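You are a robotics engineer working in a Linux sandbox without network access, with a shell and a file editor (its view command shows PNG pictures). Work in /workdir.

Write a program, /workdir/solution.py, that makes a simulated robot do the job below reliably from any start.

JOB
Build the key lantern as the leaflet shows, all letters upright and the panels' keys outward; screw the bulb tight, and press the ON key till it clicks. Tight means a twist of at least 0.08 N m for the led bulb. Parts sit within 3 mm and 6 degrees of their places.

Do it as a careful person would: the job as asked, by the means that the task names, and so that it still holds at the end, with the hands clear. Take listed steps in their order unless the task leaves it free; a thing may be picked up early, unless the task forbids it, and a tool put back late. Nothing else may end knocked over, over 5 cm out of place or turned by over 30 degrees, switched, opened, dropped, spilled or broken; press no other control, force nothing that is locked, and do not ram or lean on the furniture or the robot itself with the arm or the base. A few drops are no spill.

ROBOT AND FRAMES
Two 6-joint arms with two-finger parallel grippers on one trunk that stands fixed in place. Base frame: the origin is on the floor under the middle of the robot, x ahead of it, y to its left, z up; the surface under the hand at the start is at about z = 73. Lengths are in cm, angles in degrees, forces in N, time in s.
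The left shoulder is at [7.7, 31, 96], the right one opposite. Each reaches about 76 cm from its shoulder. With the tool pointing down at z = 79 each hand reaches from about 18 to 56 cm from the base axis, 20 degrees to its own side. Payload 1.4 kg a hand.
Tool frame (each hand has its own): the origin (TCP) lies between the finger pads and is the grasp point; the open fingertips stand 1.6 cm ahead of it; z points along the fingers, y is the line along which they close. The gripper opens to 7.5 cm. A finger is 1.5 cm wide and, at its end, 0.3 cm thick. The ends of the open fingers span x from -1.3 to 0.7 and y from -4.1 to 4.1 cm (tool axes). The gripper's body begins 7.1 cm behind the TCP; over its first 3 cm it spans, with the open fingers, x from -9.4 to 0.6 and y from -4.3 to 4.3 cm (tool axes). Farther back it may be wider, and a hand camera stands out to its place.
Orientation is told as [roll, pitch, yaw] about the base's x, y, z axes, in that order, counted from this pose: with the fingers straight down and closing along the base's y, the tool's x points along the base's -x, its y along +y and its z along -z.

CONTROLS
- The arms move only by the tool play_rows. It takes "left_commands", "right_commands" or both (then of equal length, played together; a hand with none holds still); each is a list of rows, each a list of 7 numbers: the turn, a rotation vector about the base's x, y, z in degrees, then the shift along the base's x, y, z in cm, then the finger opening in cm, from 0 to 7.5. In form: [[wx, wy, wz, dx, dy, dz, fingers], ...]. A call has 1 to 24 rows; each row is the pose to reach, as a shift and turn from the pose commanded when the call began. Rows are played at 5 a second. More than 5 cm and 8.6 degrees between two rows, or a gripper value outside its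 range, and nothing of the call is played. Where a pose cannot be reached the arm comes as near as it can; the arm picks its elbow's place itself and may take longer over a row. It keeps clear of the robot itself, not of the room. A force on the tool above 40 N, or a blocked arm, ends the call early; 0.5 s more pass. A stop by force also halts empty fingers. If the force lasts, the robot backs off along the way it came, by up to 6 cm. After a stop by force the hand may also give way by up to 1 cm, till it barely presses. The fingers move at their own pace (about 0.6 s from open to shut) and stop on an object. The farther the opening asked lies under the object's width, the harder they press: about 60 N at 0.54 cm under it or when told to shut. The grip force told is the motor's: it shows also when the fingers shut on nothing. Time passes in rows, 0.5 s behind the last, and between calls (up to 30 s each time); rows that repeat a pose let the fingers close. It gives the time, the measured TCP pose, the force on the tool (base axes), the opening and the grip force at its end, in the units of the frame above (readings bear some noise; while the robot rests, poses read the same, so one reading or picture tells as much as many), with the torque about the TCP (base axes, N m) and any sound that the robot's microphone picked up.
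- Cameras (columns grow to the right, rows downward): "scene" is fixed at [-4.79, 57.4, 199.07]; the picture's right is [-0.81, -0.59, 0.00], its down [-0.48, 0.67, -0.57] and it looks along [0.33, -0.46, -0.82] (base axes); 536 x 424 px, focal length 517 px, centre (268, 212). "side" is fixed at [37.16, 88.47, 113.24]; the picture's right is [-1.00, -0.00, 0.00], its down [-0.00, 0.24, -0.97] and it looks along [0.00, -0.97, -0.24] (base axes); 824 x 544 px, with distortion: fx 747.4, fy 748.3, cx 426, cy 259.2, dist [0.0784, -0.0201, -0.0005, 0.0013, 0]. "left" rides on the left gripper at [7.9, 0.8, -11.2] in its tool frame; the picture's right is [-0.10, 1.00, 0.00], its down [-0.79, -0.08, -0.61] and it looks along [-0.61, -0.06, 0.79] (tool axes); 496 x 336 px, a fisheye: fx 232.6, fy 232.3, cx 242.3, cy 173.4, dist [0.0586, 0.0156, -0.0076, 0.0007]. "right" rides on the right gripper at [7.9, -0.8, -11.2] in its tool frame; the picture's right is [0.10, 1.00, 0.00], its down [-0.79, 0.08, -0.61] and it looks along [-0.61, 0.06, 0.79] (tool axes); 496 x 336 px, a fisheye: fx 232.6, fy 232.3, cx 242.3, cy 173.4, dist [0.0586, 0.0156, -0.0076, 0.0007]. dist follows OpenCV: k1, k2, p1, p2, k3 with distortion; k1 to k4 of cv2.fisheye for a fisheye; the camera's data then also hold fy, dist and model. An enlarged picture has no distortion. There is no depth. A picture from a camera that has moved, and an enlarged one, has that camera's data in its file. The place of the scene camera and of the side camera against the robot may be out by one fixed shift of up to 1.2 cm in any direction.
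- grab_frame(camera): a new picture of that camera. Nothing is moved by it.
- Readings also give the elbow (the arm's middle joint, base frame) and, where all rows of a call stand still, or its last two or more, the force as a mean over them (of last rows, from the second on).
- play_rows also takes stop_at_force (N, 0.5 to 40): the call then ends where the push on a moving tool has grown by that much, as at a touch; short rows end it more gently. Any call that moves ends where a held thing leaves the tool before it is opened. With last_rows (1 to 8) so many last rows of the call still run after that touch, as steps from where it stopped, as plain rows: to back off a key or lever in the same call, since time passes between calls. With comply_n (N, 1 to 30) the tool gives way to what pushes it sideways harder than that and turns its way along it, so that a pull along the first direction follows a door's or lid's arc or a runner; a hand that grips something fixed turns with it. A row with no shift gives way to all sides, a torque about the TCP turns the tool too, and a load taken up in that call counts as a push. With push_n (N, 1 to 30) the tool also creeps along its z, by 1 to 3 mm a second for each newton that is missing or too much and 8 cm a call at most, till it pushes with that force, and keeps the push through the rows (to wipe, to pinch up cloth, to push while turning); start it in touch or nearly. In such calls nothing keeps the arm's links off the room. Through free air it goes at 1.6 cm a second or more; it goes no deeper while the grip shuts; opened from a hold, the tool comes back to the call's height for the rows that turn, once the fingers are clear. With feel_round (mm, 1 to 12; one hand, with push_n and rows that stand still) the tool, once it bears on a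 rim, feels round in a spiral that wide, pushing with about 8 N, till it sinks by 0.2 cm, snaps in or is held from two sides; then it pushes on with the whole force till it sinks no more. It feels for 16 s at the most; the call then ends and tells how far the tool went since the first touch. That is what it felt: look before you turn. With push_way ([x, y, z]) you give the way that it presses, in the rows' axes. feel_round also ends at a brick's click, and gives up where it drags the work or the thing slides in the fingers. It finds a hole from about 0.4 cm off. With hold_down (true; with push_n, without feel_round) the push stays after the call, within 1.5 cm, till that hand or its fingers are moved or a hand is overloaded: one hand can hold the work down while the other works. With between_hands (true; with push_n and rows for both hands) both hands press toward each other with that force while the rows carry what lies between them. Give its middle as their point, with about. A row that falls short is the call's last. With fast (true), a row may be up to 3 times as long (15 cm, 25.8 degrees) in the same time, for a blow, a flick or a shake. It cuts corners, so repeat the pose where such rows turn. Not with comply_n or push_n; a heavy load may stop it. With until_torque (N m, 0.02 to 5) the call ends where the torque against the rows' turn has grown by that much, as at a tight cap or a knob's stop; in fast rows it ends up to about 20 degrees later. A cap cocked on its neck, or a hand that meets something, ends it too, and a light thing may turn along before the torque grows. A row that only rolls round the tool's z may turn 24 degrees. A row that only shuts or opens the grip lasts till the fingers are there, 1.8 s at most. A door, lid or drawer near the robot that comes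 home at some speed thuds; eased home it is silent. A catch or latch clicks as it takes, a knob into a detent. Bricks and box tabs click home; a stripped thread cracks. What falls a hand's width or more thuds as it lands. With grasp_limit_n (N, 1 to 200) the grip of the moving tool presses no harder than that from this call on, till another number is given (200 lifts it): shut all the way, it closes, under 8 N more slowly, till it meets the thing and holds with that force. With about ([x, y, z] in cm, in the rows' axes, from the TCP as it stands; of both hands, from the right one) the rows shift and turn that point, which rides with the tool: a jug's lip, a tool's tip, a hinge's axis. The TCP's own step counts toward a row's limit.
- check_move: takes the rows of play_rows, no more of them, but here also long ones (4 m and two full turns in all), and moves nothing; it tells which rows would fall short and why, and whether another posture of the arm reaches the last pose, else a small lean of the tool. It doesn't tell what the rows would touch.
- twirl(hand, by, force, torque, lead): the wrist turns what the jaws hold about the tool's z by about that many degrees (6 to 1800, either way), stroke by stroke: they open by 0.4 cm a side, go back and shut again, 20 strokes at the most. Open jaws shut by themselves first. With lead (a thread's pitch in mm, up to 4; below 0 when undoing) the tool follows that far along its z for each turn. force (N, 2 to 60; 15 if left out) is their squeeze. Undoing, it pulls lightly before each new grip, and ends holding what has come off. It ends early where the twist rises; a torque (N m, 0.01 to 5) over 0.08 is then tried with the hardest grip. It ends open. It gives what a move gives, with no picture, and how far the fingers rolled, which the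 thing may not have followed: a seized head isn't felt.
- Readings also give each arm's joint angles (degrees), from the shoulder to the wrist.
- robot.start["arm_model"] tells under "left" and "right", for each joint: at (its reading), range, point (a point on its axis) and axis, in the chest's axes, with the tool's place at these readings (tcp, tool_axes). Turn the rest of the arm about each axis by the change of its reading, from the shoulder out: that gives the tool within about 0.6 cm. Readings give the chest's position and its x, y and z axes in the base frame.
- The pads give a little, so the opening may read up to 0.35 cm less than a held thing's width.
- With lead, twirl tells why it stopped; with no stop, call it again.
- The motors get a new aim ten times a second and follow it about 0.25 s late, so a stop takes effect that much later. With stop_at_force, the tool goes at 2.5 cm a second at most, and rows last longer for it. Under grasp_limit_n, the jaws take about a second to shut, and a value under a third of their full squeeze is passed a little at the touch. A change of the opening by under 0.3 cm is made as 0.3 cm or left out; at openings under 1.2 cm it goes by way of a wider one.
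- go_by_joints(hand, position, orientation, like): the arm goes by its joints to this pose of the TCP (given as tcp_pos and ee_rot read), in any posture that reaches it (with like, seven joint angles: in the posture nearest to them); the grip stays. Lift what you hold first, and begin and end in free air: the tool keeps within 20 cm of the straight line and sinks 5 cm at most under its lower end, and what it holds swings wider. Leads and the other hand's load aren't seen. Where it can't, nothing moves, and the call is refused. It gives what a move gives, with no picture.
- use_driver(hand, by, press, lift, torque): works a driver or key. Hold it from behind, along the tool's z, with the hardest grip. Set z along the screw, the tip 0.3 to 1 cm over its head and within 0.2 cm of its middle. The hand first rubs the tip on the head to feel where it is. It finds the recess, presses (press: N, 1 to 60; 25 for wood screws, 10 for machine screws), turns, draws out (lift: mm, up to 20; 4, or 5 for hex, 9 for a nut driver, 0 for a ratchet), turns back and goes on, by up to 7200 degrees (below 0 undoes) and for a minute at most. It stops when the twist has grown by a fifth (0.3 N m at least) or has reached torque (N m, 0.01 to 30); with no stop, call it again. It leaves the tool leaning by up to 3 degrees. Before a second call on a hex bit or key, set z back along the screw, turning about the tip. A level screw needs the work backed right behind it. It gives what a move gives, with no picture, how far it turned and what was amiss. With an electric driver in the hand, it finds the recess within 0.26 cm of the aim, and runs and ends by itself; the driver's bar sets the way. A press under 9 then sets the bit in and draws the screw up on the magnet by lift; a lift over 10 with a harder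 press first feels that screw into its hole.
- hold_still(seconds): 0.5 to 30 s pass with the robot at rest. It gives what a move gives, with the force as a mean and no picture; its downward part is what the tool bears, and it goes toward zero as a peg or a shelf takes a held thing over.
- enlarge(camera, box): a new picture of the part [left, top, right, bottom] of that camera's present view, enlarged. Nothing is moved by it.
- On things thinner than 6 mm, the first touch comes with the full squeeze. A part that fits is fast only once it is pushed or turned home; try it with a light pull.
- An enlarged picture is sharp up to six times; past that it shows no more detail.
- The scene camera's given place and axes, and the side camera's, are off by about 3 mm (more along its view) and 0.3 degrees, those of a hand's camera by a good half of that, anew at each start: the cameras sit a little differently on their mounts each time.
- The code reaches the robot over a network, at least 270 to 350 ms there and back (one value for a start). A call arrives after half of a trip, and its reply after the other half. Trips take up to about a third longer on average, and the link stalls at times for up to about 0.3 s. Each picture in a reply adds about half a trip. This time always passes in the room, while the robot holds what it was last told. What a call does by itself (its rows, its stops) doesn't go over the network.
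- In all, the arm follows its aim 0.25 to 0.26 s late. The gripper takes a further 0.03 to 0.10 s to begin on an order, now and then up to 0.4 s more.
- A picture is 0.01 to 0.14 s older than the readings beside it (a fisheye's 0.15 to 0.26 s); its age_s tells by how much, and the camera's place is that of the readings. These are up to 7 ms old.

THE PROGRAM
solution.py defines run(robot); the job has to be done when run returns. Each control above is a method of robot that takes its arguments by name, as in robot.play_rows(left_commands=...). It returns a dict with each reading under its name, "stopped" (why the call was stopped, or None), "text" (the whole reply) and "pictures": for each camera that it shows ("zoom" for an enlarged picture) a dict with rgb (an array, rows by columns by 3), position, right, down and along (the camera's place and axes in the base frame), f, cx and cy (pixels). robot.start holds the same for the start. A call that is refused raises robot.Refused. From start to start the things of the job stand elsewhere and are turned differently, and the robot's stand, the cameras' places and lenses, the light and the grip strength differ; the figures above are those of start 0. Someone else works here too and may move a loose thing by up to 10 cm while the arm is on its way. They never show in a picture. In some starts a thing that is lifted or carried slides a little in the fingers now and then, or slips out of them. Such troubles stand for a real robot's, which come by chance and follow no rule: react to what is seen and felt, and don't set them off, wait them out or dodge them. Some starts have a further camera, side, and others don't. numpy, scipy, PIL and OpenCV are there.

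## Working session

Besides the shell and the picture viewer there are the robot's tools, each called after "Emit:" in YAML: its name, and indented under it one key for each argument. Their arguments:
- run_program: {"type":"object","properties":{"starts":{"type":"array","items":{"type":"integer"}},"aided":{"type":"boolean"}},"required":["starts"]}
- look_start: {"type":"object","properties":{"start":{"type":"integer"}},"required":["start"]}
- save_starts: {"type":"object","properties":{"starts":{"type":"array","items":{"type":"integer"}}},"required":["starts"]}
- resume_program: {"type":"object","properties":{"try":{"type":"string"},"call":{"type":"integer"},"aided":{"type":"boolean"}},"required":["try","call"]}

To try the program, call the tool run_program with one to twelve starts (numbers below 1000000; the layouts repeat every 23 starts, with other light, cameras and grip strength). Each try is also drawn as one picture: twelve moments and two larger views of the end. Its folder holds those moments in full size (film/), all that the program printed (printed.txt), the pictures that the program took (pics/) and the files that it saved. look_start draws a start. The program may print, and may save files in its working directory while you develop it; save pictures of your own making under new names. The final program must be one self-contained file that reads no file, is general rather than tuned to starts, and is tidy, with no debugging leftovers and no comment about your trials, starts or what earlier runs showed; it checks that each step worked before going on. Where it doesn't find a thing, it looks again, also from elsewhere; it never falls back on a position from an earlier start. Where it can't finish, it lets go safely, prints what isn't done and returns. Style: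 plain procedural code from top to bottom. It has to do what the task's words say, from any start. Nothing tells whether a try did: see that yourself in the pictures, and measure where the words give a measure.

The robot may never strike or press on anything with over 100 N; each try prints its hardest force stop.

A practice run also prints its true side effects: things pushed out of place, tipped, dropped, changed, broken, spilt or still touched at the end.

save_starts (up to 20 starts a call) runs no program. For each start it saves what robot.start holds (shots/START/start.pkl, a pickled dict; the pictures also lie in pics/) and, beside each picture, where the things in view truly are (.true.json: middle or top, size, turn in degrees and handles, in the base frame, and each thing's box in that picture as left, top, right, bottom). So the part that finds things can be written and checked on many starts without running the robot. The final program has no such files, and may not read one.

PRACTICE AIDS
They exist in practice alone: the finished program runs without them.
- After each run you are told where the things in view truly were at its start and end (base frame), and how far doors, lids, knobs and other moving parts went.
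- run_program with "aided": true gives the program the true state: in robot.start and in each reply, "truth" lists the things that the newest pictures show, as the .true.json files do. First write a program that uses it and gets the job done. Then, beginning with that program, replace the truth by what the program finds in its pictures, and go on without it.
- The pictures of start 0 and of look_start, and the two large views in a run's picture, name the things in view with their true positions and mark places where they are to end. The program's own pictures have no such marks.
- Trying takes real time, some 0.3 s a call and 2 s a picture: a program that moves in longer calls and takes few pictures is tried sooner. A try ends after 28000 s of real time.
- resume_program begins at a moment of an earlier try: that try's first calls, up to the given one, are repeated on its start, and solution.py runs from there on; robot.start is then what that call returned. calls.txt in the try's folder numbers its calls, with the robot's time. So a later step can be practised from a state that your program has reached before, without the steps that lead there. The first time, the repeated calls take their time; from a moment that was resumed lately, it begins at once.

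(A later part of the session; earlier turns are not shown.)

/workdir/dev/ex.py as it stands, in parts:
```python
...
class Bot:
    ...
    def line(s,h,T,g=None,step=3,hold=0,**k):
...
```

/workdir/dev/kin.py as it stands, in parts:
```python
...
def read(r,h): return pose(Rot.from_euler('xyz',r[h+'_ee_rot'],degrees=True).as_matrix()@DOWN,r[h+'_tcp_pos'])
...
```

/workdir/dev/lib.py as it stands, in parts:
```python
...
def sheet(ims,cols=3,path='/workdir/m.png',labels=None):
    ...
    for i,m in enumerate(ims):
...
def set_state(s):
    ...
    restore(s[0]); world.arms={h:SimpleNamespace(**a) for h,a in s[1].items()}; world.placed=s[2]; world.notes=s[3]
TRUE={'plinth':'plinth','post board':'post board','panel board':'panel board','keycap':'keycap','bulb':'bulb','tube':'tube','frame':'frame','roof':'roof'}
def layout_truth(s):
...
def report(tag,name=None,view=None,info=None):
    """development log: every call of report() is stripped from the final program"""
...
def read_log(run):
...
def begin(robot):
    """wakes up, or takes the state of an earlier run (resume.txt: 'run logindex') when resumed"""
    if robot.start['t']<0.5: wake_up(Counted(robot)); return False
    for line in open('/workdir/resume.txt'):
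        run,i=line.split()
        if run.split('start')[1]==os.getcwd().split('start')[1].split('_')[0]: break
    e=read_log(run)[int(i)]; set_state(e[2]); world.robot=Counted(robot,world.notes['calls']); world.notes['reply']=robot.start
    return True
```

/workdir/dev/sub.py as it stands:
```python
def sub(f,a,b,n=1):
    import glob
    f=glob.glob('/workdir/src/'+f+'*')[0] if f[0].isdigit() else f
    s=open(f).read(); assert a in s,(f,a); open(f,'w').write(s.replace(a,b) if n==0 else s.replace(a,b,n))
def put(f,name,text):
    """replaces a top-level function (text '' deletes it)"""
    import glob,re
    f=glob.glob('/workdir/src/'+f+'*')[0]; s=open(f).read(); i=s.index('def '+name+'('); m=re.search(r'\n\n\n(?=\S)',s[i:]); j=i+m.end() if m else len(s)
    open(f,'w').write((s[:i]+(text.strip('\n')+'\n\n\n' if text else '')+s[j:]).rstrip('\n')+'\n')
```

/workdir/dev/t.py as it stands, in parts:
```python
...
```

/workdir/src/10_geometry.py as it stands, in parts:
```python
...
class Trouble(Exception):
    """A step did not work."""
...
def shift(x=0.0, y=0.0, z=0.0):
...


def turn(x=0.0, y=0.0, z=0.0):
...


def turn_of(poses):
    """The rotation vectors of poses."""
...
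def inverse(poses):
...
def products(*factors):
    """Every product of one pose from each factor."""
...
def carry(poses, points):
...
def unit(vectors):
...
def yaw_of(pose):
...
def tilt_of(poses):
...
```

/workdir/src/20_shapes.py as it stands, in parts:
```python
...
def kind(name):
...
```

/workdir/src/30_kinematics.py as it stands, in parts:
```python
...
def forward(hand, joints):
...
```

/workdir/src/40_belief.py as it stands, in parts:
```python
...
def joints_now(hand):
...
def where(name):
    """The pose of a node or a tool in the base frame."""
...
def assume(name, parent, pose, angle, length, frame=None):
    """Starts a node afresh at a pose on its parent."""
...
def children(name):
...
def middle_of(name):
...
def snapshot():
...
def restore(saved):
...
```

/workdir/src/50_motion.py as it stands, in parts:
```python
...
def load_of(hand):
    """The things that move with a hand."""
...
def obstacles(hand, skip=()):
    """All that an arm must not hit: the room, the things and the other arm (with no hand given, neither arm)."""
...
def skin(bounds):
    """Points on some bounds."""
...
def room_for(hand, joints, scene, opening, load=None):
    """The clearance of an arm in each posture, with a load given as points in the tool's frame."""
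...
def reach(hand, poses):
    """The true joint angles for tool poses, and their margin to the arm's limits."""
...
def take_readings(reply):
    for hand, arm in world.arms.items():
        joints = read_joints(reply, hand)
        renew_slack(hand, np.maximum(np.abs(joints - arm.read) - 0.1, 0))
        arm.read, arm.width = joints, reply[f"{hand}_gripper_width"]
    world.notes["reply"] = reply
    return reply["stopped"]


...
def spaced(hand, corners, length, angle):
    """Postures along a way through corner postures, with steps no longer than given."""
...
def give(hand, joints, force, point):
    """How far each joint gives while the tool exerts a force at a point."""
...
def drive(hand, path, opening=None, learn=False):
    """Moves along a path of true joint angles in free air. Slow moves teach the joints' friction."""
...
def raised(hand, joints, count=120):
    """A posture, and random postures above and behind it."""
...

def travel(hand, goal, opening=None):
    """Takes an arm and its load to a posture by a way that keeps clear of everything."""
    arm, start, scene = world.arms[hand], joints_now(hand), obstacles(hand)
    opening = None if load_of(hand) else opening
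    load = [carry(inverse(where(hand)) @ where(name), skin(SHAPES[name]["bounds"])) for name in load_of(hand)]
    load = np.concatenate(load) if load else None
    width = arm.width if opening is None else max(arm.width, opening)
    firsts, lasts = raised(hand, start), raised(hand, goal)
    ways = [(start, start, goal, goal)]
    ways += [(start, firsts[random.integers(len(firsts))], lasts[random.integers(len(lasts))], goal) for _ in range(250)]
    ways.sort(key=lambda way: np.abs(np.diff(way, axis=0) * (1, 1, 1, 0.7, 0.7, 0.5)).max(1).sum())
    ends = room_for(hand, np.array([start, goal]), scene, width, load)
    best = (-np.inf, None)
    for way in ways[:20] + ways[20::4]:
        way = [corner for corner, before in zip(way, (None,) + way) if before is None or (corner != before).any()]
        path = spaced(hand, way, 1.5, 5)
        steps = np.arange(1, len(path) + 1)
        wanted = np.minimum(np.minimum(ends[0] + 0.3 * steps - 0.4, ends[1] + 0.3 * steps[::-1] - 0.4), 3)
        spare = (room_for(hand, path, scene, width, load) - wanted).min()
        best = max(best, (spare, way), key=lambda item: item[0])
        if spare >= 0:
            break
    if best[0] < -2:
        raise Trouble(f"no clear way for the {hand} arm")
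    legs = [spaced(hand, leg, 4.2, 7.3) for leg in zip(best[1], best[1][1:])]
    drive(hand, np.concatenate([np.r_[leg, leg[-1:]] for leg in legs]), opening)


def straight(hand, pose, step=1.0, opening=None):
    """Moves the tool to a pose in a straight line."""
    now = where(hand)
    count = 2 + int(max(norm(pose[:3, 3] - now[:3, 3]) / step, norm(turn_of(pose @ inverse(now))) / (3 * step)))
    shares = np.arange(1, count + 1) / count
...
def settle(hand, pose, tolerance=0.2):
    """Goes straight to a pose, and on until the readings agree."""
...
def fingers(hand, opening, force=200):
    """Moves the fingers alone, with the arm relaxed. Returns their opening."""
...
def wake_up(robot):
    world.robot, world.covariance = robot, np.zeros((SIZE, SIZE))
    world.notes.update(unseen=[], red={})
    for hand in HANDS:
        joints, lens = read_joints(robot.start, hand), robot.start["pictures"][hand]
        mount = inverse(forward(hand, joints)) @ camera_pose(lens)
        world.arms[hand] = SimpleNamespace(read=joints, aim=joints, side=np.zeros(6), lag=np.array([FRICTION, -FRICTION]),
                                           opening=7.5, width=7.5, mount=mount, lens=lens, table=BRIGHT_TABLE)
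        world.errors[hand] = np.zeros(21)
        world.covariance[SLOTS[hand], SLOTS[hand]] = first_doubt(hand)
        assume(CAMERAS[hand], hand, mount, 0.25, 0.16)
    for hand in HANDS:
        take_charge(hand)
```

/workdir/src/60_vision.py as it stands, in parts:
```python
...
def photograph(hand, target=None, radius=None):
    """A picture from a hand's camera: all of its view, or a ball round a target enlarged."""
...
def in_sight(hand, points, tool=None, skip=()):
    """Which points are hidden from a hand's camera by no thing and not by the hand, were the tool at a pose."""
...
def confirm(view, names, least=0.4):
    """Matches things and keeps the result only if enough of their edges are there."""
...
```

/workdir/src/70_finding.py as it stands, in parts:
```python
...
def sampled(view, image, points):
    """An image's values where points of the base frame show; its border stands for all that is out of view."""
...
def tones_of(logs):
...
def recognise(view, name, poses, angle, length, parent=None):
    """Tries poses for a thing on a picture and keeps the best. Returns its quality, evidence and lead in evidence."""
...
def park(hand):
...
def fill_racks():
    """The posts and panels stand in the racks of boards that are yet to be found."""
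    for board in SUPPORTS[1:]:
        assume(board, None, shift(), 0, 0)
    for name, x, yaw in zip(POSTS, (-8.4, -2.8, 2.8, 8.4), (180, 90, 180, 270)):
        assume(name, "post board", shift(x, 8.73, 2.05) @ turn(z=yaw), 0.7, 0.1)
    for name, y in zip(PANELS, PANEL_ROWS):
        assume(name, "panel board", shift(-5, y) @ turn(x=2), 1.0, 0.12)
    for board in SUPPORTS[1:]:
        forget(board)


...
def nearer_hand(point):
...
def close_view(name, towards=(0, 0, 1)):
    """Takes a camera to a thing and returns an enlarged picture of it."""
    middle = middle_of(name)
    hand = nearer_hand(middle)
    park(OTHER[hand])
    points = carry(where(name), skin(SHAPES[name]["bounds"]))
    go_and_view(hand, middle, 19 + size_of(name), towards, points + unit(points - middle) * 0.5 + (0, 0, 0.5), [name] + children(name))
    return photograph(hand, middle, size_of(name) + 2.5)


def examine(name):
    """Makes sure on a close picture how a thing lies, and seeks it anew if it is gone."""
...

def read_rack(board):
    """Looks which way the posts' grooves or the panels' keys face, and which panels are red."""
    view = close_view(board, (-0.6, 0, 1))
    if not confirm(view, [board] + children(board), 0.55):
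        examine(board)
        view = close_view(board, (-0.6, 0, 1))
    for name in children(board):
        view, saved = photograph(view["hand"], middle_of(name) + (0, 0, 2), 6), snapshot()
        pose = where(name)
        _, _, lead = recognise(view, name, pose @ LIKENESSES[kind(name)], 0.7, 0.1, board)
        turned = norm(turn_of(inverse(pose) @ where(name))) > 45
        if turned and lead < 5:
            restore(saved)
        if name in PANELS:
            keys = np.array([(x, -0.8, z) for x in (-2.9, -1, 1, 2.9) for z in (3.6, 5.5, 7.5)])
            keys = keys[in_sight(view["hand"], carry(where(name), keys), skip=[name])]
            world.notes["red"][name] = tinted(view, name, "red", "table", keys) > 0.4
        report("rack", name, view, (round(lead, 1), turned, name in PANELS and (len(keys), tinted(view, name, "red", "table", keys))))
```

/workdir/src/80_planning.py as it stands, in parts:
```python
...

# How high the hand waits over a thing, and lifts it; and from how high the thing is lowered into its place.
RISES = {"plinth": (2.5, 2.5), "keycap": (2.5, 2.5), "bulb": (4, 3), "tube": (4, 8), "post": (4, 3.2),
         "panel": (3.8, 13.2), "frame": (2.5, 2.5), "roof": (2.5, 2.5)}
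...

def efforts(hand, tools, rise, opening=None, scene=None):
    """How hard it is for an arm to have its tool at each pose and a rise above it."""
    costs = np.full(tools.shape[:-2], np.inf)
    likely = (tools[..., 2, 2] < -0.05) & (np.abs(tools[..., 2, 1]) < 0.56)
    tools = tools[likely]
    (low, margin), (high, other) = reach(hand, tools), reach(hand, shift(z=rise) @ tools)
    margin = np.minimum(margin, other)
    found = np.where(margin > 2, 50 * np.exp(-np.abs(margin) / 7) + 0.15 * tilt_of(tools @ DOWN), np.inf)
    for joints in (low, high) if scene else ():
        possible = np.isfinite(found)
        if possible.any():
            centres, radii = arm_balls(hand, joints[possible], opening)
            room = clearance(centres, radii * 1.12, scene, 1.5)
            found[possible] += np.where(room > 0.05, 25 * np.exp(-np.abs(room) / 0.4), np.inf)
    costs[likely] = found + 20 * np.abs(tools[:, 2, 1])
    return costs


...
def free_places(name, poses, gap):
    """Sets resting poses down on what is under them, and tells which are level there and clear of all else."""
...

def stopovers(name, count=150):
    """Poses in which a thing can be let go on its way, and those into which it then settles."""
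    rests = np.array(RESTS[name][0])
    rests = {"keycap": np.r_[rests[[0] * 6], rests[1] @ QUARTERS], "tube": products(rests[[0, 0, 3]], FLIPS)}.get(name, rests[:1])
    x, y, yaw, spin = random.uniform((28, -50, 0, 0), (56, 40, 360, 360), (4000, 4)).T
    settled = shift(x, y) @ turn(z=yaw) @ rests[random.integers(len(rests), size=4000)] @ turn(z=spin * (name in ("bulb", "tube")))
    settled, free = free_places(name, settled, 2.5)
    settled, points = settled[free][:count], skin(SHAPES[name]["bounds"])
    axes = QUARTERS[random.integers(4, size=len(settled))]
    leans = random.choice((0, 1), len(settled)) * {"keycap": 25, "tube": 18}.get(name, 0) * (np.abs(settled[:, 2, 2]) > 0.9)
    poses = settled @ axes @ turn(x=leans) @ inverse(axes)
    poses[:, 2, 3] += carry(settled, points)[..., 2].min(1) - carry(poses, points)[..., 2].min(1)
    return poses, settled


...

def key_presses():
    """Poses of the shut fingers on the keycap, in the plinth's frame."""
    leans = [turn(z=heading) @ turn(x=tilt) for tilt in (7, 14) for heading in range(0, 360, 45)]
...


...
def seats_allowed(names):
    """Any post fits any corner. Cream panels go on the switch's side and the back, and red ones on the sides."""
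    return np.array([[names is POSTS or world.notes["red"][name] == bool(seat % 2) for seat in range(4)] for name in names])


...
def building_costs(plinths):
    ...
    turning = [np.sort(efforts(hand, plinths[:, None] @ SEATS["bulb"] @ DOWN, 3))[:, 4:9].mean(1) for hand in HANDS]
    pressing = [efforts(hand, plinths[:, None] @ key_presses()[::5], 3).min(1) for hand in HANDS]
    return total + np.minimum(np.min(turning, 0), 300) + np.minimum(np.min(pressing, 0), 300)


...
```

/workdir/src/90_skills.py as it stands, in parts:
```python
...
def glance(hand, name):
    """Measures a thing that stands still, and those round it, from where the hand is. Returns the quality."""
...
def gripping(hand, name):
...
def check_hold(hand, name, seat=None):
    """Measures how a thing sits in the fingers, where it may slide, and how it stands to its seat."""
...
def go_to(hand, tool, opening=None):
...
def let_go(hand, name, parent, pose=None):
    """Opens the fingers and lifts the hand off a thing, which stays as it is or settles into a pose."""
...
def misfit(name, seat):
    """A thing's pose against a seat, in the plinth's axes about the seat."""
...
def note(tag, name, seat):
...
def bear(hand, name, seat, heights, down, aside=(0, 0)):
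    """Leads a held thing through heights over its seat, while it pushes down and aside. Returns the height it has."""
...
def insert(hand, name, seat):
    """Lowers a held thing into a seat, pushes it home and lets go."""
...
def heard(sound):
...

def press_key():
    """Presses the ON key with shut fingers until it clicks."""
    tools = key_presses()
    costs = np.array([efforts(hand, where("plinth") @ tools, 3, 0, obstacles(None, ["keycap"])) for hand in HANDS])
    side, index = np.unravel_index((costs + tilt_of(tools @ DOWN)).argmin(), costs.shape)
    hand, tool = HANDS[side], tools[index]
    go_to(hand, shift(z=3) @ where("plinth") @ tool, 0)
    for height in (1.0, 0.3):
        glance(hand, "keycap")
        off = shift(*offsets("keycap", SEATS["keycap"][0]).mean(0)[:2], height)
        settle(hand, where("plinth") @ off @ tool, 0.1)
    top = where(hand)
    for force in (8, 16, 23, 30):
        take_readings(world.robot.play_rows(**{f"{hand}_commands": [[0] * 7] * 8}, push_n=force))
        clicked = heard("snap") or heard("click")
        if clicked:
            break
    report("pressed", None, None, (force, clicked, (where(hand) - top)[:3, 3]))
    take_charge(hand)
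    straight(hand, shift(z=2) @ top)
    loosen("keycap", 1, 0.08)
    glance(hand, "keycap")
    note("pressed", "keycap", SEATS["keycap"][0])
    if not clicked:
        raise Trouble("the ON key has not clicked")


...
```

View /workdir/m.png

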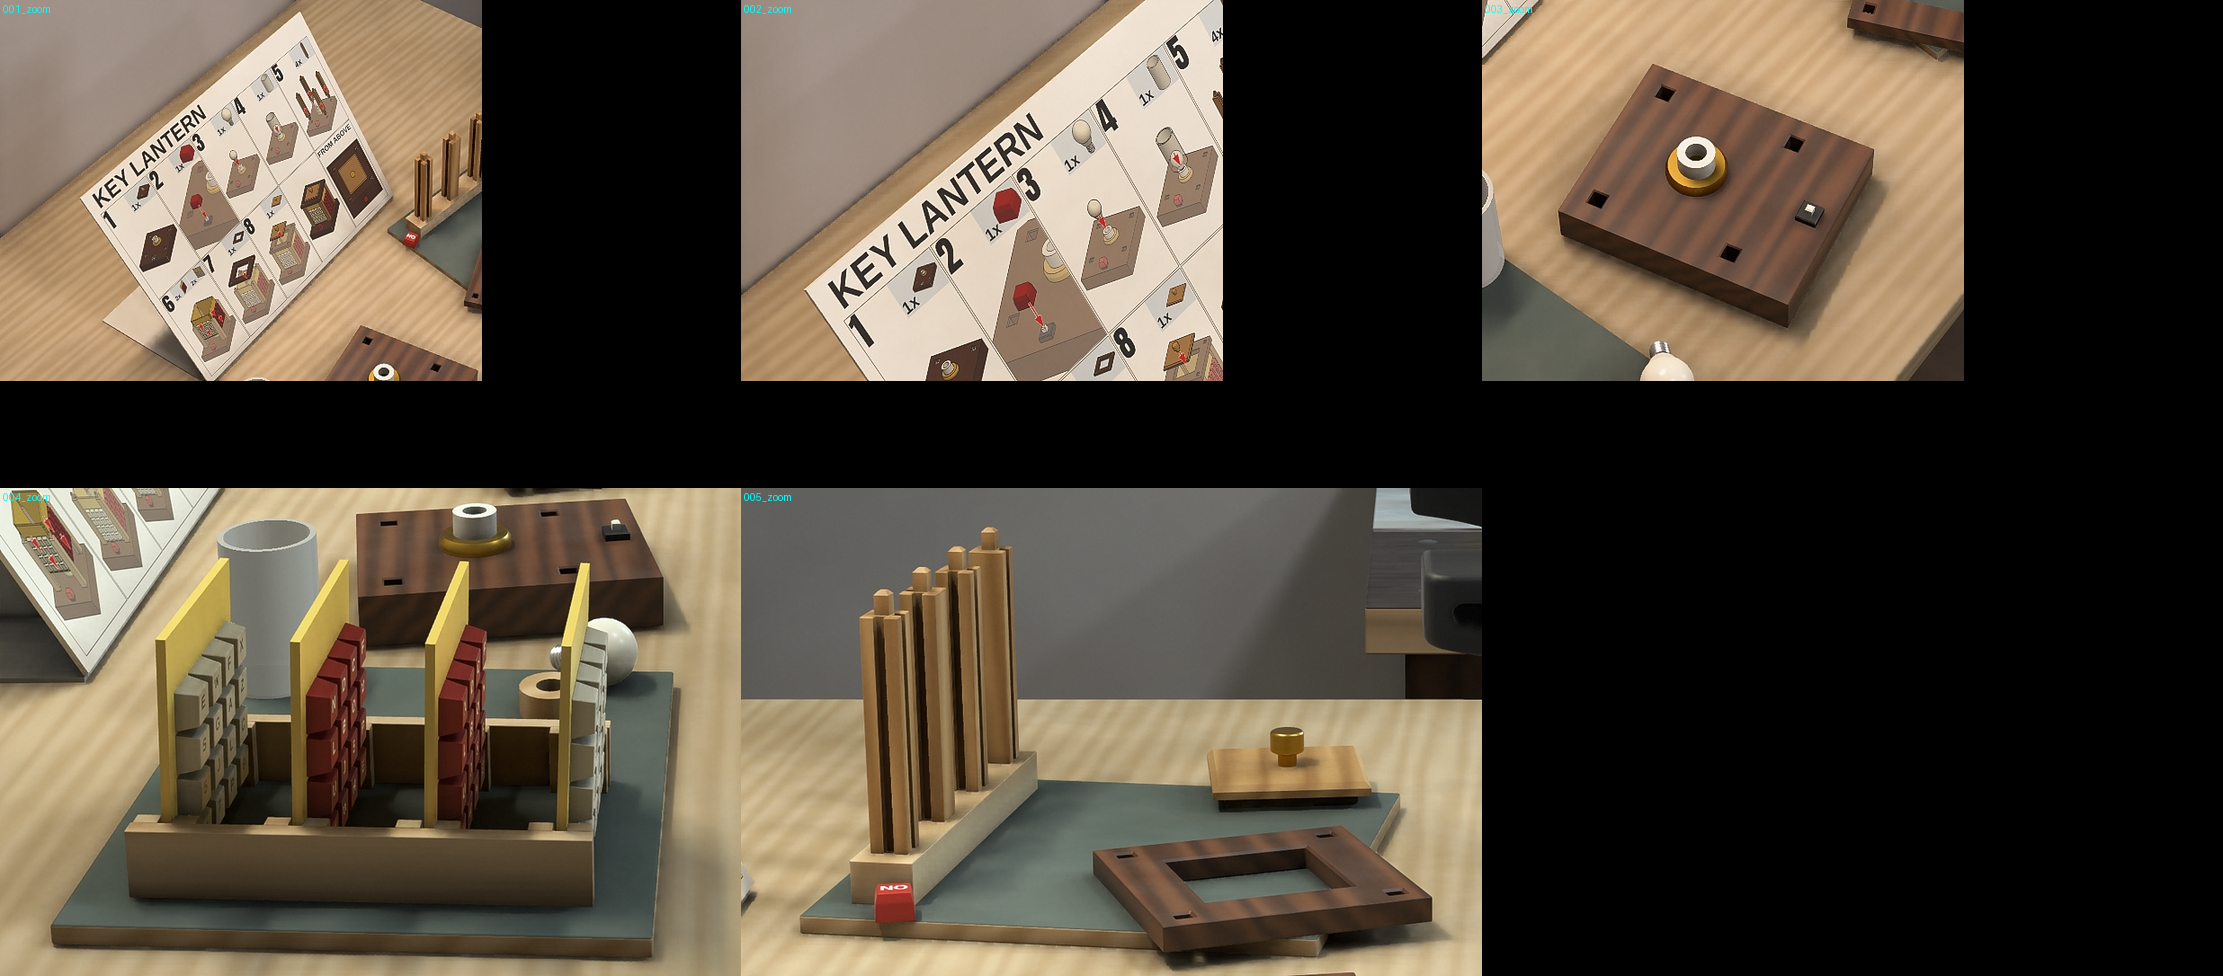

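```bash
cd /workdir && grep -h "stopped in" runs/02[3-9]*/texts.txt | sed 's/.*stops so far/ /' | cut -c1-330 | sort | uniq -c | sort -rn | head -8; cd dev; cat > c1.py <<'E'
from lib import *
import glob
ims=[]
for r in ('029_start1','029_start2','029_start5','029_start8'):
    for e in read_log(r):
        if e[0].startswith('rack post'):
            set_state(e[2]); name=e[0][5:]; v=e[1]; v['hand']
            k=POSTS.index(name); P=where('post board')@world.poses[name]; 
            yaw=(180,90,180,270)[k]; P=P@turn(z=np.round((yaw-yaw_of(world.poses[name]))/90)*90)
            eye=where(CAMERAS[v['hand']])[:3,3]; out=[]
            for q in QUARTERS:
                pts=carry(P@q,[(0.9,y,z) for y in (-.58,0,.58) for z in np.linspace(5,10.8,12)])
                facing=unit(eye-pts.mean(0))[:2]@(P@q)[:2,0]
                g=np.log(sampled(v,v['rgb'],pts)[:,1]+8.).reshape(3,-1); s=in_sight(v['hand'],pts,skip=[name]).reshape(3,-1).all(0)
                out.append('%5.2f %2d %5.2f |'%(facing,s.sum(),np.median((g[1]-np.minimum(g[0],g[2]))[s]) if s.any() else 0) if facing>0 else ' '*15+'|')
            print(r,name,*out); ims.append(cv2.resize(v['rgb'],None,fx=.6,fy=.6,interpolation=cv2.INTER_AREA))
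        if e[0].startswith('rack panel'):
            set_state(e[2]); name=e[0][5:]; v=e[1]
            keys = np.array([(x, -0.8, z) for x in (-2.9, -1, 1, 2.9) for z in (5.5, 7.5)]); keys=carry(where(name),keys); s=in_sight(v['hand'],keys,skip=[name])
            print(r,name,s.sum(),np.sort(tones_of(np.log(sampled(v,v['rgb'],keys[s])+8.))[:,0]))
sheet(ims,4)
E
python3 c1.py
```

```text
      1 229 play_rows {'until_torque': 0.25} [5] t: 440.3 | left_tcp_pos: [21.28, 48.6, 98.97] | left_ee_rot: [-0.8, -11.8, 56.0] | left_force: [0.3, 0.2, -0.2] | left_torque: [0.03, 0.07, 0.01] | left_gripper_width: 4.47 | left_grip_force: 0.1 | right_tcp_pos: [43.21, -0.59, 81.82] | right_ee_rot: [-3.0, -1.3, 121.7] | right_force: [0.
      1 227 play_rows {'until_torque': 0.25} [24] t: 437.8 | left_tcp_pos: [21.29, 48.59, 98.97] | left_ee_rot: [-0.8, -11.8, 56.0] | left_force: [0.2, -0.6, 0.1] | left_torque: [0.03, -0.05, -0.02] | left_gripper_width: 4.47 | left_grip_force: 0.0 | right_tcp_pos: [43.12, -0.5, 81.81] | right_ee_rot: [-2.9, -0.9, 125.0] | right_force: 
      1  : 1 | stopped in row 5 (right hand): the arm was blocked; the commanded pose is now the measured one
029_start1 post 1                |  0.70  2 -0.43 |  0.12  0  0.00 |                |
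029_start1 post 2                |                |  0.71 12  0.15 |  0.01 12  0.04 |
029_start1 post 3  0.06 12 -0.20 |  0.71 12 -0.75 |                |                |
029_start1 post 4  0.69 12 -0.70 |                |                |  0.19 12  0.11 |
029_start1 panel 1 8 [0.03 0.04 0.05 0.05 0.05 0.05 0.05 0.06]
029_start1 panel 2 8 [0.98 1.03 1.05 1.05 1.06 1.06 1.09 1.11]
029_start1 panel 3 8 [0.66 1.08 1.09 1.1  1.12 1.14 1.14 1.15]
029_start1 panel 4 4 [0.09 0.1  0.13 0.15]
029_start2 post 1                |  0.71 12 -0.51 |  0.15 12  0.13 |                |
029_start2 post 2                |                |  0.72 12  0.15 |  0.00 12  0.04 |
029_start2 post 3  0.07 12 -0.20 |  0.72 12 -0.70 |                |                |
029_start2 post 4  0.70 12 -0.49 |                |                |  0.22 12  0.14 |
029_start2 panel 1 8 [0.03 0.04 0.04 0.05 0.05 0.06 0.06 0.07]
029_start2 panel 2 8 [1.03 1.08 1.1  1.11 1.13 1.19 1.2  1.24]
029_start2 panel 3 8 [0.   0.01 0.02 0.07 1.02 1.06 1.1  1.11]
029_start2 panel 4 4 [0.12 0.13 0.13 0.16]
029_start5 post 1                |  0.74 12 -0.56 |  0.26 12  0.14 |                |
029_start5 post 2                |                |  0.76  2  0.21 |  0.13  6  0.03 |
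029_start5 post 3                |  0.77 12 -0.93 |                |                |
029_start5 post 4  0.76 12 -0.55 |                |                |  0.10 12  0.08 |
029_start5 panel 1 8 [0.08 0.08 0.08 0.09 0.09 0.09 0.09 0.09]
029_start5 panel 2 8 [1.04 1.05 1.05 1.13 1.13 1.14 1.16 1.19]
029_start5 panel 3 8 [0.49 0.65 0.86 0.87 0.95 1.13 1.14 1.15]
029_start5 panel 4 4 [0.14 0.15 0.15 0.18]
029_start8 post 1                |  0.72 12 -0.59 |  0.30 12  0.15 |                |
029_start8 post 2                |                |  0.74 12  0.15 |  0.18 12  0.05 |
029_start8 post 3                |  0.76  0  0.00 |  0.04  0  0.00 |                |
029_start8 post 4  0.76  5 -0.65 |                |                |  0.04  2  0.09 |
029_start8 panel 1 8 [0.04 0.04 0.04 0.04 0.05 0.05 0.05 0.05]
029_start8 panel 2 8 [1.06 1.09 1.11 1.13 1.14 1.14 1.15 1.18]
029_start8 panel 3 8 [0.21 0.21 0.21 0.28 0.78 0.99 1.11 1.12]
029_start8 panel 4 4 [0.1  0.14 0.24 0.25]
```

View /workdir/m.png

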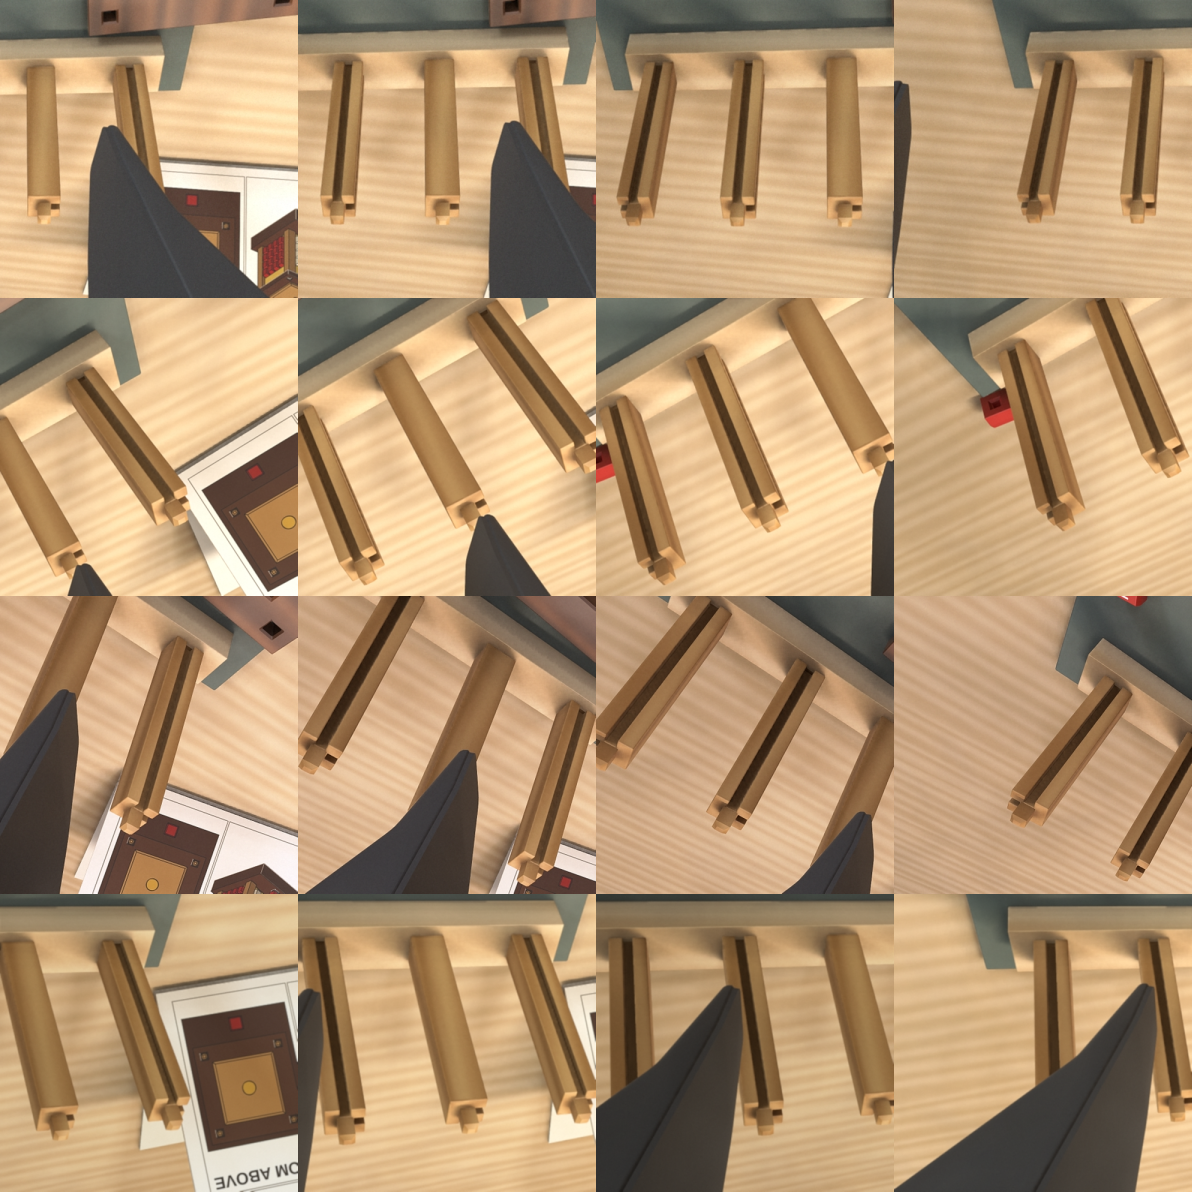

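```bash
cd /workdir
cd dev && cat > e1.py <<'E'
from sub import *
put('70','read_rack','''
def stripe(view, name, quarter):
    """How surely one face of a post shows the dark stripe of a groove, or below zero that it shows none."""
    face = where(name) @ quarter
    points = carry(face, [(0.9, y, z) for y in (-0.58, 0, 0.58) for z in np.linspace(3, 10.8, 12)])
    left, middle, right = np.log(sampled(view, view["rgb"], points)[:, 1] + 8.0).reshape(3, -1)
    seen = in_sight(view["hand"], points, skip=[name]).reshape(3, -1).all(0)
    facing = unit(where(CAMERAS[view["hand"]])[:3, 3] - points.mean(0)) @ face[:3, 0]
    return (facing > 0.25) * np.clip((np.minimum(left, right) - middle) / 0.2 - 0.5, -1, 1)[seen].sum()


def rack_view(board, side):
    """A close picture of a board's rack from its front and one side, with all in it fitted."""
    for _ in range(3):
        view = close_view(board, where(board)[:3, :3] @ (side, -0.6, 1))
        if confirm(view, [board] + children(board), 0.55):
            return view
        examine(board)
    raise Trouble(f"cannot make out the rack on the {board}")


def read_posts():
    """Looks which way the posts' grooves face."""
    stripes = np.zeros((4, 4))
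    for side in (-0.5, 0.5):
        view = rack_view("post board", side)
        stripes += [[stripe(view, name, quarter) for quarter in QUARTERS] for name in POSTS]
    for name, scores in zip(POSTS, stripes + np.roll(stripes, -1, 1)):
        assume(name, "post board", world.poses[name] @ QUARTERS[np.argmax(scores + (6, 0, 0, 0))], 0.7, 0.1)
    report("posts", None, view, stripes.round().astype(int).tolist())


def read_panels():
    """Looks which way the panels' keys face, and which two panels are red."""
    hand, redness = rack_view("panel board", 0)["hand"], {}
    for name in PANELS:
        view, saved, pose = photograph(hand, middle_of(name) + (0, 0, 2), 6), snapshot(), where(name)
        lead = recognise(view, name, pose @ LIKENESSES["panel"], 0.7, 0.1, "panel board")[2]
        if lead < 8:
            restore(saved)
        keys = carry(where(name), [(x, -0.8, z) for x in (-2.9, -1, 1, 2.9) for z in (5.5, 7.5, 8.1)])
        tones = tones_of(np.log(sampled(view, view["rgb"], keys) + 8.0))
        redness[name] = np.average(tones[:, 0], weights=0.01 + in_sight(hand, keys, skip=[name]))
        report("rack", name, view, [lead, redness[name], norm(turn_of(inverse(pose) @ where(name)))])
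    world.notes["red"] = sorted(PANELS, key=redness.get)[2:]
''')
sub('80','world.notes["red"][name] == bool(seat % 2)','(name in world.notes["red"]) == bool(seat % 2)')
sub('50','world.notes.update(unseen=[], red={})','world.notes.update(unseen=[])')
sub('95','''    for board in SUPPORTS[1:]:
        read_rack(board)
''','''    read_posts()
    read_panels()
''')
sub('70','''    hand = nearer_hand(middle)
    park(OTHER[hand])
    points''','''    hand = min(HANDS, key=lambda hand: (hand != nearer_hand(middle)) + 2 * (bool(load_of(hand)) and abs(middle[1]) < 20))
    park(OTHER[hand])
    points''')
put('50','travel','''
def travel(hand, goal, opening=None):
    """Takes an arm and its load to a posture by a way that keeps clear of everything. Empty fingers move half way."""
    arm, start, scene = world.arms[hand], joints_now(hand), obstacles(hand)
    load = [carry(inverse(where(hand)) @ where(name), skin(SHAPES[name]["bounds"])) for name in load_of(hand)]
    load, opening = (np.concatenate(load), None) if load else (None, opening)
    widths = (arm.width, arm.width if opening is None else opening)
    firsts, lasts = raised(hand, start), raised(hand, goal)
    ways = [(start, start, goal, goal)]
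    ways += [(start, firsts[random.integers(len(firsts))], lasts[random.integers(len(lasts))], goal) for _ in range(250)]
    ways.sort(key=lambda way: np.abs(np.diff(way, axis=0) * (1, 1, 1, 0.7, 0.7, 0.5)).max(1).sum())
    ends = [room_for(hand, joints, scene, width, load) for joints, width in zip((start, goal), widths)]
    best = (-np.inf, None)
    for way in ways[:20] + ways[20::4]:
        way = [corner for corner, before in zip(way, (None,) + way) if before is None or (corner != before).any()]
        path = spaced(hand, way, 1.5, 5)
        steps, half = np.arange(1, len(path) + 1), len(path) // 2
        wanted = np.minimum(np.minimum(ends[0] + 0.3 * steps - 0.4, ends[1] + 0.3 * steps[::-1] - 0.4), 3)
        spare = min((room_for(hand, path[part], scene, width, load) - wanted[part]).min()
                    for part, width in zip((slice(half + 1), slice(half, None)), widths))
        best = max(best, (spare, way), key=lambda item: item[0])
        if spare >= 0:
            break
    if best[0] < -2:
        raise Trouble(f"no clear way for the {hand} arm")
    legs = [spaced(hand, leg, 4.2, 7.3) for leg in zip(best[1], best[1][1:])]
    path = np.concatenate([np.r_[leg, leg[-1:]] for leg in legs])
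    half = len(path) // 2 * (abs(widths[0] - widths[1]) > 0.3)
    if half:
        drive(hand, path[:half])
    drive(hand, path[half:], opening)
''')
put('80','stopovers','''
def stopovers(name, count=150):
    """Poses in which a thing can be let go on its way, and those into which it then settles."""
    rests = STOPS[kind(name)]
    x, y, yaw = random.uniform((28, -50, 0), (56, 40, 360), (4000, 3)).T
    settled, free = free_places(name, shift(x, y) @ turn(z=yaw) @ rests[random.integers(len(rests), size=4000)], 2.5)
    settled, points = settled[free][:count], skin(SHAPES[name]["bounds"])
    axes = QUARTERS[random.integers(4, size=len(settled))]
    leans = random.choice((0, 1), len(settled)) * {"keycap": 25, "tube": 18}.get(name, 0) * (np.abs(settled[:, 2, 2]) > 0.9)
    poses = settled @ axes @ turn(x=leans) @ inverse(axes)
    poses[:, 2, 3] += carry(settled, points)[..., 2].min(1) - carry(poses, points)[..., 2].min(1)
    return poses, settled
''')
sub('80','''

def efforts(''','''
# How the things can be set down on their way.
STOPS = {name: RESTS[name][0][0][None] for name in ("plinth", "frame", "roof")}
STOPS.update(keycap=np.r_[[shift()] * 6, RESTS["keycap"][0][1] @ QUARTERS], bulb=RESTS["bulb"][0][0] @ HEADINGS,
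             tube=products(np.array(RESTS["tube"][0])[[0, 0, 3]], FLIPS, HEADINGS), post=RESTS["post 1"][0][0] @ QUARTERS,
             panel=RESTS["panel 1"][0][1][None])


def efforts(''')
put('80','key_presses','')
sub('80','''    pressing = [efforts(hand, plinths[:, None] @ key_presses()[::5], 3).min(1) for hand in HANDS]''','''    pressing = [efforts(hand, plinths[:, None] @ SEATS["keycap"] @ PRESSES, 2.5).min(1) for hand in HANDS]''')
sub('80','''
# How high the hand waits''','''PRESSES = products(shift(z=0.7), QUARTERS, turn(y=range(-20, 21, 5)), DOWN, shift(z=-1.1))  # upright grips on the keycap

# How high the hand waits''')
put('90','take','''
def grip(name, plan, force):
    """Comes down over a thing as planned and grips it."""
    hand, lift = plan.hand, RISES[kind(name)][0]
    go_to(hand, shift(z=lift) @ where(name) @ plan.tool, plan.opening)
    for height in (0.6 * lift, 0):
        before = where(name)
        if glance(hand, name) < 0.5 or name != "bulb" and norm(turn_of(inverse(before) @ where(name))[:2 + (name != "tube")]) > 8:
            raise Trouble(f"the {name} is not as it was")
        settle(hand, shift(z=height) @ where(name) @ plan.tool)
    fingers(hand, 0, force)
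    off = inverse(where(name) @ plan.held) @ where(hand)
    report("closed", name, None, [world.arms[hand].width, *off[:3, 3], *turn_of(off)])
    if not gripping(hand, name):
        fingers(hand, plan.opening)
        straight(hand, shift(z=lift) @ where(hand))
        raise Trouble(f"the fingers missed the {name}")
    held = plan.held @ shift(off[0, 3], 0, off[2, 3]) @ turn(y=turn_of(off)[1])
    assume(name, hand, inverse(held), (0.7, 2, 1.5), (0.15, 0.05, 0.15), where(hand))


def take(name, plan):
    """Grips a thing as planned and lifts it, out of its seat if it is in one."""
    lift, rise = RISES[kind(name)]
    if world.parents[name] == "plinth":
        lift = max(lift, rise - misfit(name, SEATS[kind(name)][0])[2, 3])
    grip(name, plan, GRIPS[kind(name)].force)
    straight(plan.hand, shift(z=lift) @ where(plan.hand))
    check_hold(plan.hand, name)
''')
put('90','press_key','''
def press_key():
    """Grips the ON key from above where the arm is stiffest, and presses it harder and harder until it clicks."""
    tools, scene, seat, options = where("keycap") @ PRESSES, obstacles(None, ["keycap"]), SEATS["keycap"][0], []
    for hand in HANDS:
        for held, joints, cost in zip(PRESSES, reach(hand, tools)[0], efforts(hand, tools, 2.5, 3.15, scene)):
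            sag = give(hand, joints, np.array([0, 0, 1]), middle_of("keycap"))
            options.append(SimpleNamespace(cost=cost + 5 * sag ** 2 @ STIFFNESS, hand=hand, tool=held, held=held, opening=3.15))
    plan = min(options, key=lambda option: option.cost)
    report("press", None, None, (plan.hand, round(plan.cost), round(tilt_of(plan.tool @ DOWN))))
    grip("keycap", plan, 200)
    turns, seat = np.linspace(0, 4 * np.pi, 13), inverse(where("plinth")) @ where("keycap")
    for force in (12, 18, 23, 27, 0, 15, 22, 28):
        bear(plan.hand, "keycap", seat, np.zeros(13), np.r_[np.linspace(max(force - 6, 0), force, 4), np.full(9, force)],
             1.5 * np.sin(turns / 4)[:, None] * np.c_[np.cos(turns), np.sin(turns)])
        clicked = heard("snap") or heard("click")
        report("pressed", None, None, (force, clicked, world.notes["reply"][plan.hand + "_force"], world.notes["reply"]["stopped"]))
        if clicked:
            break
    bear(plan.hand, "keycap", seat, np.zeros(4), (force / 2, force / 4, 0, 0))
    let_go(plan.hand, "keycap", "plinth")
    glance(plan.hand, "keycap")
    note("pressed", "keycap", SEATS["keycap"][0])
    if not clicked:
        raise Trouble("the ON key has not clicked")
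''')
put('90','heard','')
sub('90','''clicked = heard("snap") or heard("click")''','''clicked = "snap" in world.notes["heard"] or "click" in world.notes["heard"]''')
sub('90','''    grip("keycap", plan, 200)
''','''    grip("keycap", plan, 200)
    world.notes["heard"] = ""
''')
sub('90','''    tools, scene, seat, options = where("keycap") @ PRESSES, obstacles(None, ["keycap"]), SEATS["keycap"][0], []''','''    tools, scene, options = where("keycap") @ PRESSES, obstacles(None, ["keycap"]), []''')
sub('50','''    world.notes["reply"] = reply
''','''    world.notes["reply"] = reply
    world.notes["heard"] += "".join(line for line in reply["text"].splitlines() if line.startswith("heard"))
''')
sub('50','world.notes.update(unseen=[])','world.notes.update(unseen=[], heard="")')
sub('80','"tube": (4, 8)','"tube": (5, 8)')
E
python3 e1.py && sed -i 's/set_state(e\[2\]); world.robot=Counted/set_state(e[2]); world.notes.setdefault("heard",""); world.notes["red"]=PANELS[1:3]; world.robot=Counted/' lib.py && python3 -c "
from lib import *
h='left'; world.errors[h]=np.zeros(21)
for x in (35,45):
  for T in shift(x,0,77)@PRESSES[[0,2,4,6,8,18,20,22,24,26]]:
    q,m=reach(h,T); s=give(h,q,np.array([0,0,1]),np.array([x,0,77.])); print(x,round(m),s*20,5*s**2@STIFFNESS, norm(forward(h,q+20*s)[:3,3]-T[:3,3]))
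"; grep -n "seen\|landed\|left keycap" ../runs/029_start5/log.txt | head
```

```text
35 60 [ 0.   -5.69 -3.43 -3.49  1.6   0.  ] 45.93792236440139 7.9739829380214
35 48 [ 0.   -5.69 -3.16 -0.03 -1.    0.  ] 42.445995997082484 6.446402266198369
35 36 [-0.   -5.68 -2.82  3.75 -3.37 -0.  ] 43.32941794117557 5.683746175925934
35 23 [-0.   -5.65 -2.45  7.7  -5.35 -0.  ] 48.93040130494813 6.213399789700203
35 8 [ 0.   -5.62 -2.08 11.64 -6.82 -0.  ] 58.69582909972124 7.648633245106604
35 -20 [ 0.   -5.69 -2.83  3.73 -1.49 -0.  ] 42.38177715906323 5.509980422387991
35 -15 [ 0.   -5.69 -3.15  0.03  1.05 -0.  ] 42.423749513330954 6.460564363891848
35 -11 [ 0.   -5.67 -3.39 -3.2   3.9   0.  ] 46.78828876561185 8.024960876408745
35 -8 [ 0.   -5.63 -3.51 -5.83  6.86  0.  ] 54.109299902032404 9.49234689146743
35 -6 [ 0.   -5.56 -3.5  -7.81  9.72  0.  ] 62.645084578611026 10.496732361404911
45 44 [ 0.   -6.76 -3.84 -4.03  1.34  0.  ] 62.64534571570684 9.892699860090039
45 23 [ 0.   -6.76 -3.51 -0.03 -0.85  0.  ] 58.09001486593534 8.146576638789252
45 2 [ 0.   -6.75 -3.09  4.15 -2.87  0.  ] 58.34579538069887 7.292936091430664
45 -18 [-0.   -6.74 -2.98  4.93 -4.56 -0.32] 59.909924223561674 7.296357181601026
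45 -38 [-0.   -6.72 -2.95  5.26 -5.81 -1.29] 61.73136112067137 8.839690878484607
45 -27 [-0.   -6.76 -3.09  4.17 -1.25 -0.  ] 57.61395988531554 7.170333171422511
45 -24 [ 0.   -6.76 -3.5   0.04  0.89 -0.  ] 58.05542438477346 8.172604479342468
45 -21 [ 0.   -6.75 -3.81 -3.81  3.3  -0.  ] 63.22754053666333 9.955188685760426
45 -19 [-0.   -6.72 -4.02 -7.23  5.8   0.  ] 72.13049850858728 11.825226985999981
45 -18 [  0.    -6.68  -4.13 -10.17   8.18   0.  ] 82.96265309969367 13.313647634209348
48: 47 c89 t=158 landed keycap [-0.03  0.   -0.02 -0.16  0.01  0.02]
51: 50 c94 t=165 left keycap [-0.04 -0.05  0.15  2.69  1.13  1.44]
68: 67 c131 t=225 landed keycap [-0.02 -0.08  0.05 -0.27 -0.18 -0.05]
70: 69 c132 t=225 seen keycap [-0.06 -0.11  0.11 -0.69 -0.18  0.01]
73: 72 c137 t=233 left keycap [-0.17 -0.14  0.08 -0.33  0.3   1.2 ]
92: 91 c180 t=310 left keycap [-14.22   4.13  -1.92  45.41 -84.37  42.21]
101:100 c199 t=346 left keycap [-17.58   8.62  -3.63   1.1    1.56 -10.75]
111:110 c218 t=381 landed keycap [ 0.11 -0.04  0.04 -0.03 -0.19 -0.01]
114:113 c223 t=388 left keycap [ 0.05  0.01  0.08 -0.1   0.92 -0.68]
134:133 c266 t=466 landed keycap [ 0.09 -0.06  0.07 -0.18 -0.06  0.06]
```

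```bash
cd /workdir && printf "029_start5 50\n029_start2 79\n029_start1 65\n" > resume.txt && cat > solution.py <<'E'
import sys,os; sys.path.insert(0,'/workdir/dev')
from lib import *
import traceback
def run(robot):
    begin(robot)
    try: press_key()
    except Exception: print(traceback.format_exc()[-500:])
    print(open('log.txt').read())
E
```

```text
(no output)
```

Emit:
resume_program:
  try: "runs/029_start5"
  call: 94
  aided: true

```text
start 5: the program ran to its end; ended at 187 s after 14 calls; force stops 0; side effects: none; picture: runs/030_start5/film.png
truly, at the start (base frame, cm): lantern plinth middle [52.7, -10.7, 75.7], turned -149.0 degrees; frosted tube middle [64.3, 7.4, 77.2], turned 39.0 degrees; corner post middle [58.1, -34.0, 81.1], turned 86.0 degrees; corner post middle [57.6, -39.6, 81.1], turned -4.0 degrees; corner post middle [57.2, -45.2, 81.1], turned 86.0 degrees; corner post middle [56.8, -50.8, 81.1], turned 176.0 degrees; cream key panel middle [40.3, 24.4, 79.4], turned -96.0 degrees; red key panel middle [45.7, 23.8, 79.4], turned -96.0 degrees; cream key panel middle [56.4, 22.6, 79.4], turned -96.0 degrees; red key panel middle [51.1, 23.2, 79.4], turned -96.0 degrees; top frame middle [48.3, -34.9, 74.5], turned -100.0 degrees; lantern roof middle [38.3, -52.0, 75.5], turned -32.0 degrees; led bulb middle [35.6, 5.2, 74.4], turned -68.0 degrees; red keycap middle [50.1, -52.0, 74.6], turned 7.0 degrees; post board middle [48.7, -41.7, 74.5], turned -94.0 degrees; panel board middle [48.5, 18.4, 74.9], turned -96.0 degrees
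truly, at the end (base frame, cm): lantern plinth middle [41.1, -6.4, 75.7], turned 88.0 degrees; frosted tube middle [64.3, 7.4, 77.2], turned 39.0 degrees; corner post middle [58.1, -34.0, 81.1], turned 86.0 degrees; corner post middle [57.6, -39.6, 81.1], turned -4.0 degrees; corner post middle [57.2, -45.2, 81.1], turned 86.0 degrees; corner post middle [56.8, -50.8, 81.1], turned 176.0 degrees; cream key panel middle [40.3, 24.4, 79.4], turned -96.0 degrees; red key panel middle [45.7, 23.8, 79.4], turned -96.0 degrees; cream key panel middle [56.4, 22.6, 79.4], turned -96.0 degrees; red key panel middle [51.1, 23.2, 79.4], turned -96.0 degrees; top frame middle [48.3, -34.9, 74.5], turned -100.0 degrees; lantern roof middle [38.3, -52.0, 75.5], turned -32.0 degrees; led bulb middle [35.6, 5.2, 74.4], turned -68.0 degrees; red keycap middle [48.0, -6.6, 77.4], turned 89.0 degrees; panel board middle [48.5, 18.4, 74.9], turned -96.0 degrees; lantern leaflet middle [79.8, -8.2, 86.3], turned -79.0 degrees
  0 c94 t=165 press  ('right', 64, 10)
  1 c97 t=169 refit keycap [ 0.83  1.   10.22  9.41  8.99]
  2 c100 t=172 refit keycap [ 0.85  1.   10.65 10.03  9.52]
  3 c103 t=178 closed keycap [ 1.64  0.09  0.16 -0.15 -0.03 -0.18 -0.25]
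  4 c104 t=181 pressed  (12, True, [0.0, 0.8, 9.1], None)
  5 c108 t=186 refit keycap [0.82 1.   9.79 8.9  8.37]
  6 c108 t=186 pressed keycap [0.11 0.   0.05 2.93 1.07 1.34]
```

Emit:
resume_program:
  try: "runs/029_start2"
  call: 148
  aided: true

```text
start 2: the program ran to its end; ended at 307 s after 17 calls; force stops 0; side effects: none; picture: runs/031_start2/film.png
truly, at the start (base frame, cm): lantern plinth middle [45.6, -2.5, 75.7], turned -110.0 degrees; frosted tube middle [55.8, 22.0, 77.9], turned -18.0 degrees; corner post middle [53.5, -20.6, 81.1], turned 90.0 degrees; corner post middle [53.5, -26.2, 81.1], turned 0.0 degrees; corner post middle [53.5, -31.8, 81.1], turned 90.0 degrees; corner post middle [53.5, -37.4, 81.1], turned 180.0 degrees; cream key panel middle [36.2, 34.1, 79.4], turned -95.0 degrees; red key panel middle [41.6, 33.6, 79.4], turned -95.0 degrees; cream key panel middle [52.3, 32.6, 79.4], turned -95.0 degrees; red key panel middle [46.9, 33.1, 79.4], turned -95.0 degrees; top frame middle [40.8, -23.8, 74.5], turned -90.0 degrees; lantern roof middle [31.7, -36.9, 75.4], turned -172.0 degrees; led bulb middle [25.4, 28.4, 74.4], turned 40.0 degrees; red keycap middle [58.2, -41.2, 73.9], turned -9.0 degrees; post board middle [44.8, -29.0, 74.5], turned -90.0 degrees; panel board middle [44.5, 28.3, 74.9], turned -95.0 degrees
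truly, at the end (base frame, cm): lantern plinth middle [36.3, -0.9, 75.7], turned 73.0 degrees; frosted tube middle [55.8, 22.0, 77.9], turned -18.0 degrees; corner post middle [53.5, -20.6, 81.1], turned 90.0 degrees; corner post middle [53.5, -26.2, 81.1], turned 0.0 degrees; corner post middle [53.5, -31.8, 81.1], turned 90.0 degrees; corner post middle [53.5, -37.4, 81.1], turned 180.0 degrees; cream key panel middle [36.2, 34.1, 79.4], turned -95.0 degrees; red key panel middle [41.6, 33.6, 79.4], turned -95.0 degrees; cream key panel middle [52.3, 32.6, 79.4], turned -95.0 degrees; red key panel middle [46.9, 33.1, 79.4], turned -95.0 degrees; top frame middle [40.8, -23.8, 74.5], turned -90.0 degrees; lantern roof middle [31.7, -36.9, 75.4], turned -172.0 degrees; led bulb middle [25.4, 28.4, 74.4], turned 40.0 degrees; red keycap middle [42.9, -3.0, 77.4], turned 73.0 degrees; post board middle [44.8, -29.0, 74.5], turned -90.0 degrees; lantern leaflet middle [74.6, 6.0, 86.3], turned -83.0 degrees
  0 c148 t=275 press  ('right', 56, 0)
  1 c152 t=287 refit keycap [0.75 1.   8.06 8.01 7.63]
  2 c156 t=292 refit keycap [0.78 4.   7.87 8.21 7.97]
  3 c160 t=298 closed keycap [ 1.68  0.13 -0.01  0.39  0.19  0.11  0.2 ]
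  4 c161 t=302 pressed  (12, True, [-1.4, -0.8, 9.7], None)
  5 c165 t=307 refit keycap [0.8  1.   9.3  8.44 8.12]
  6 c165 t=307 pressed keycap [ 0.13 -0.03  0.03  0.5   1.32 -0.12]
```

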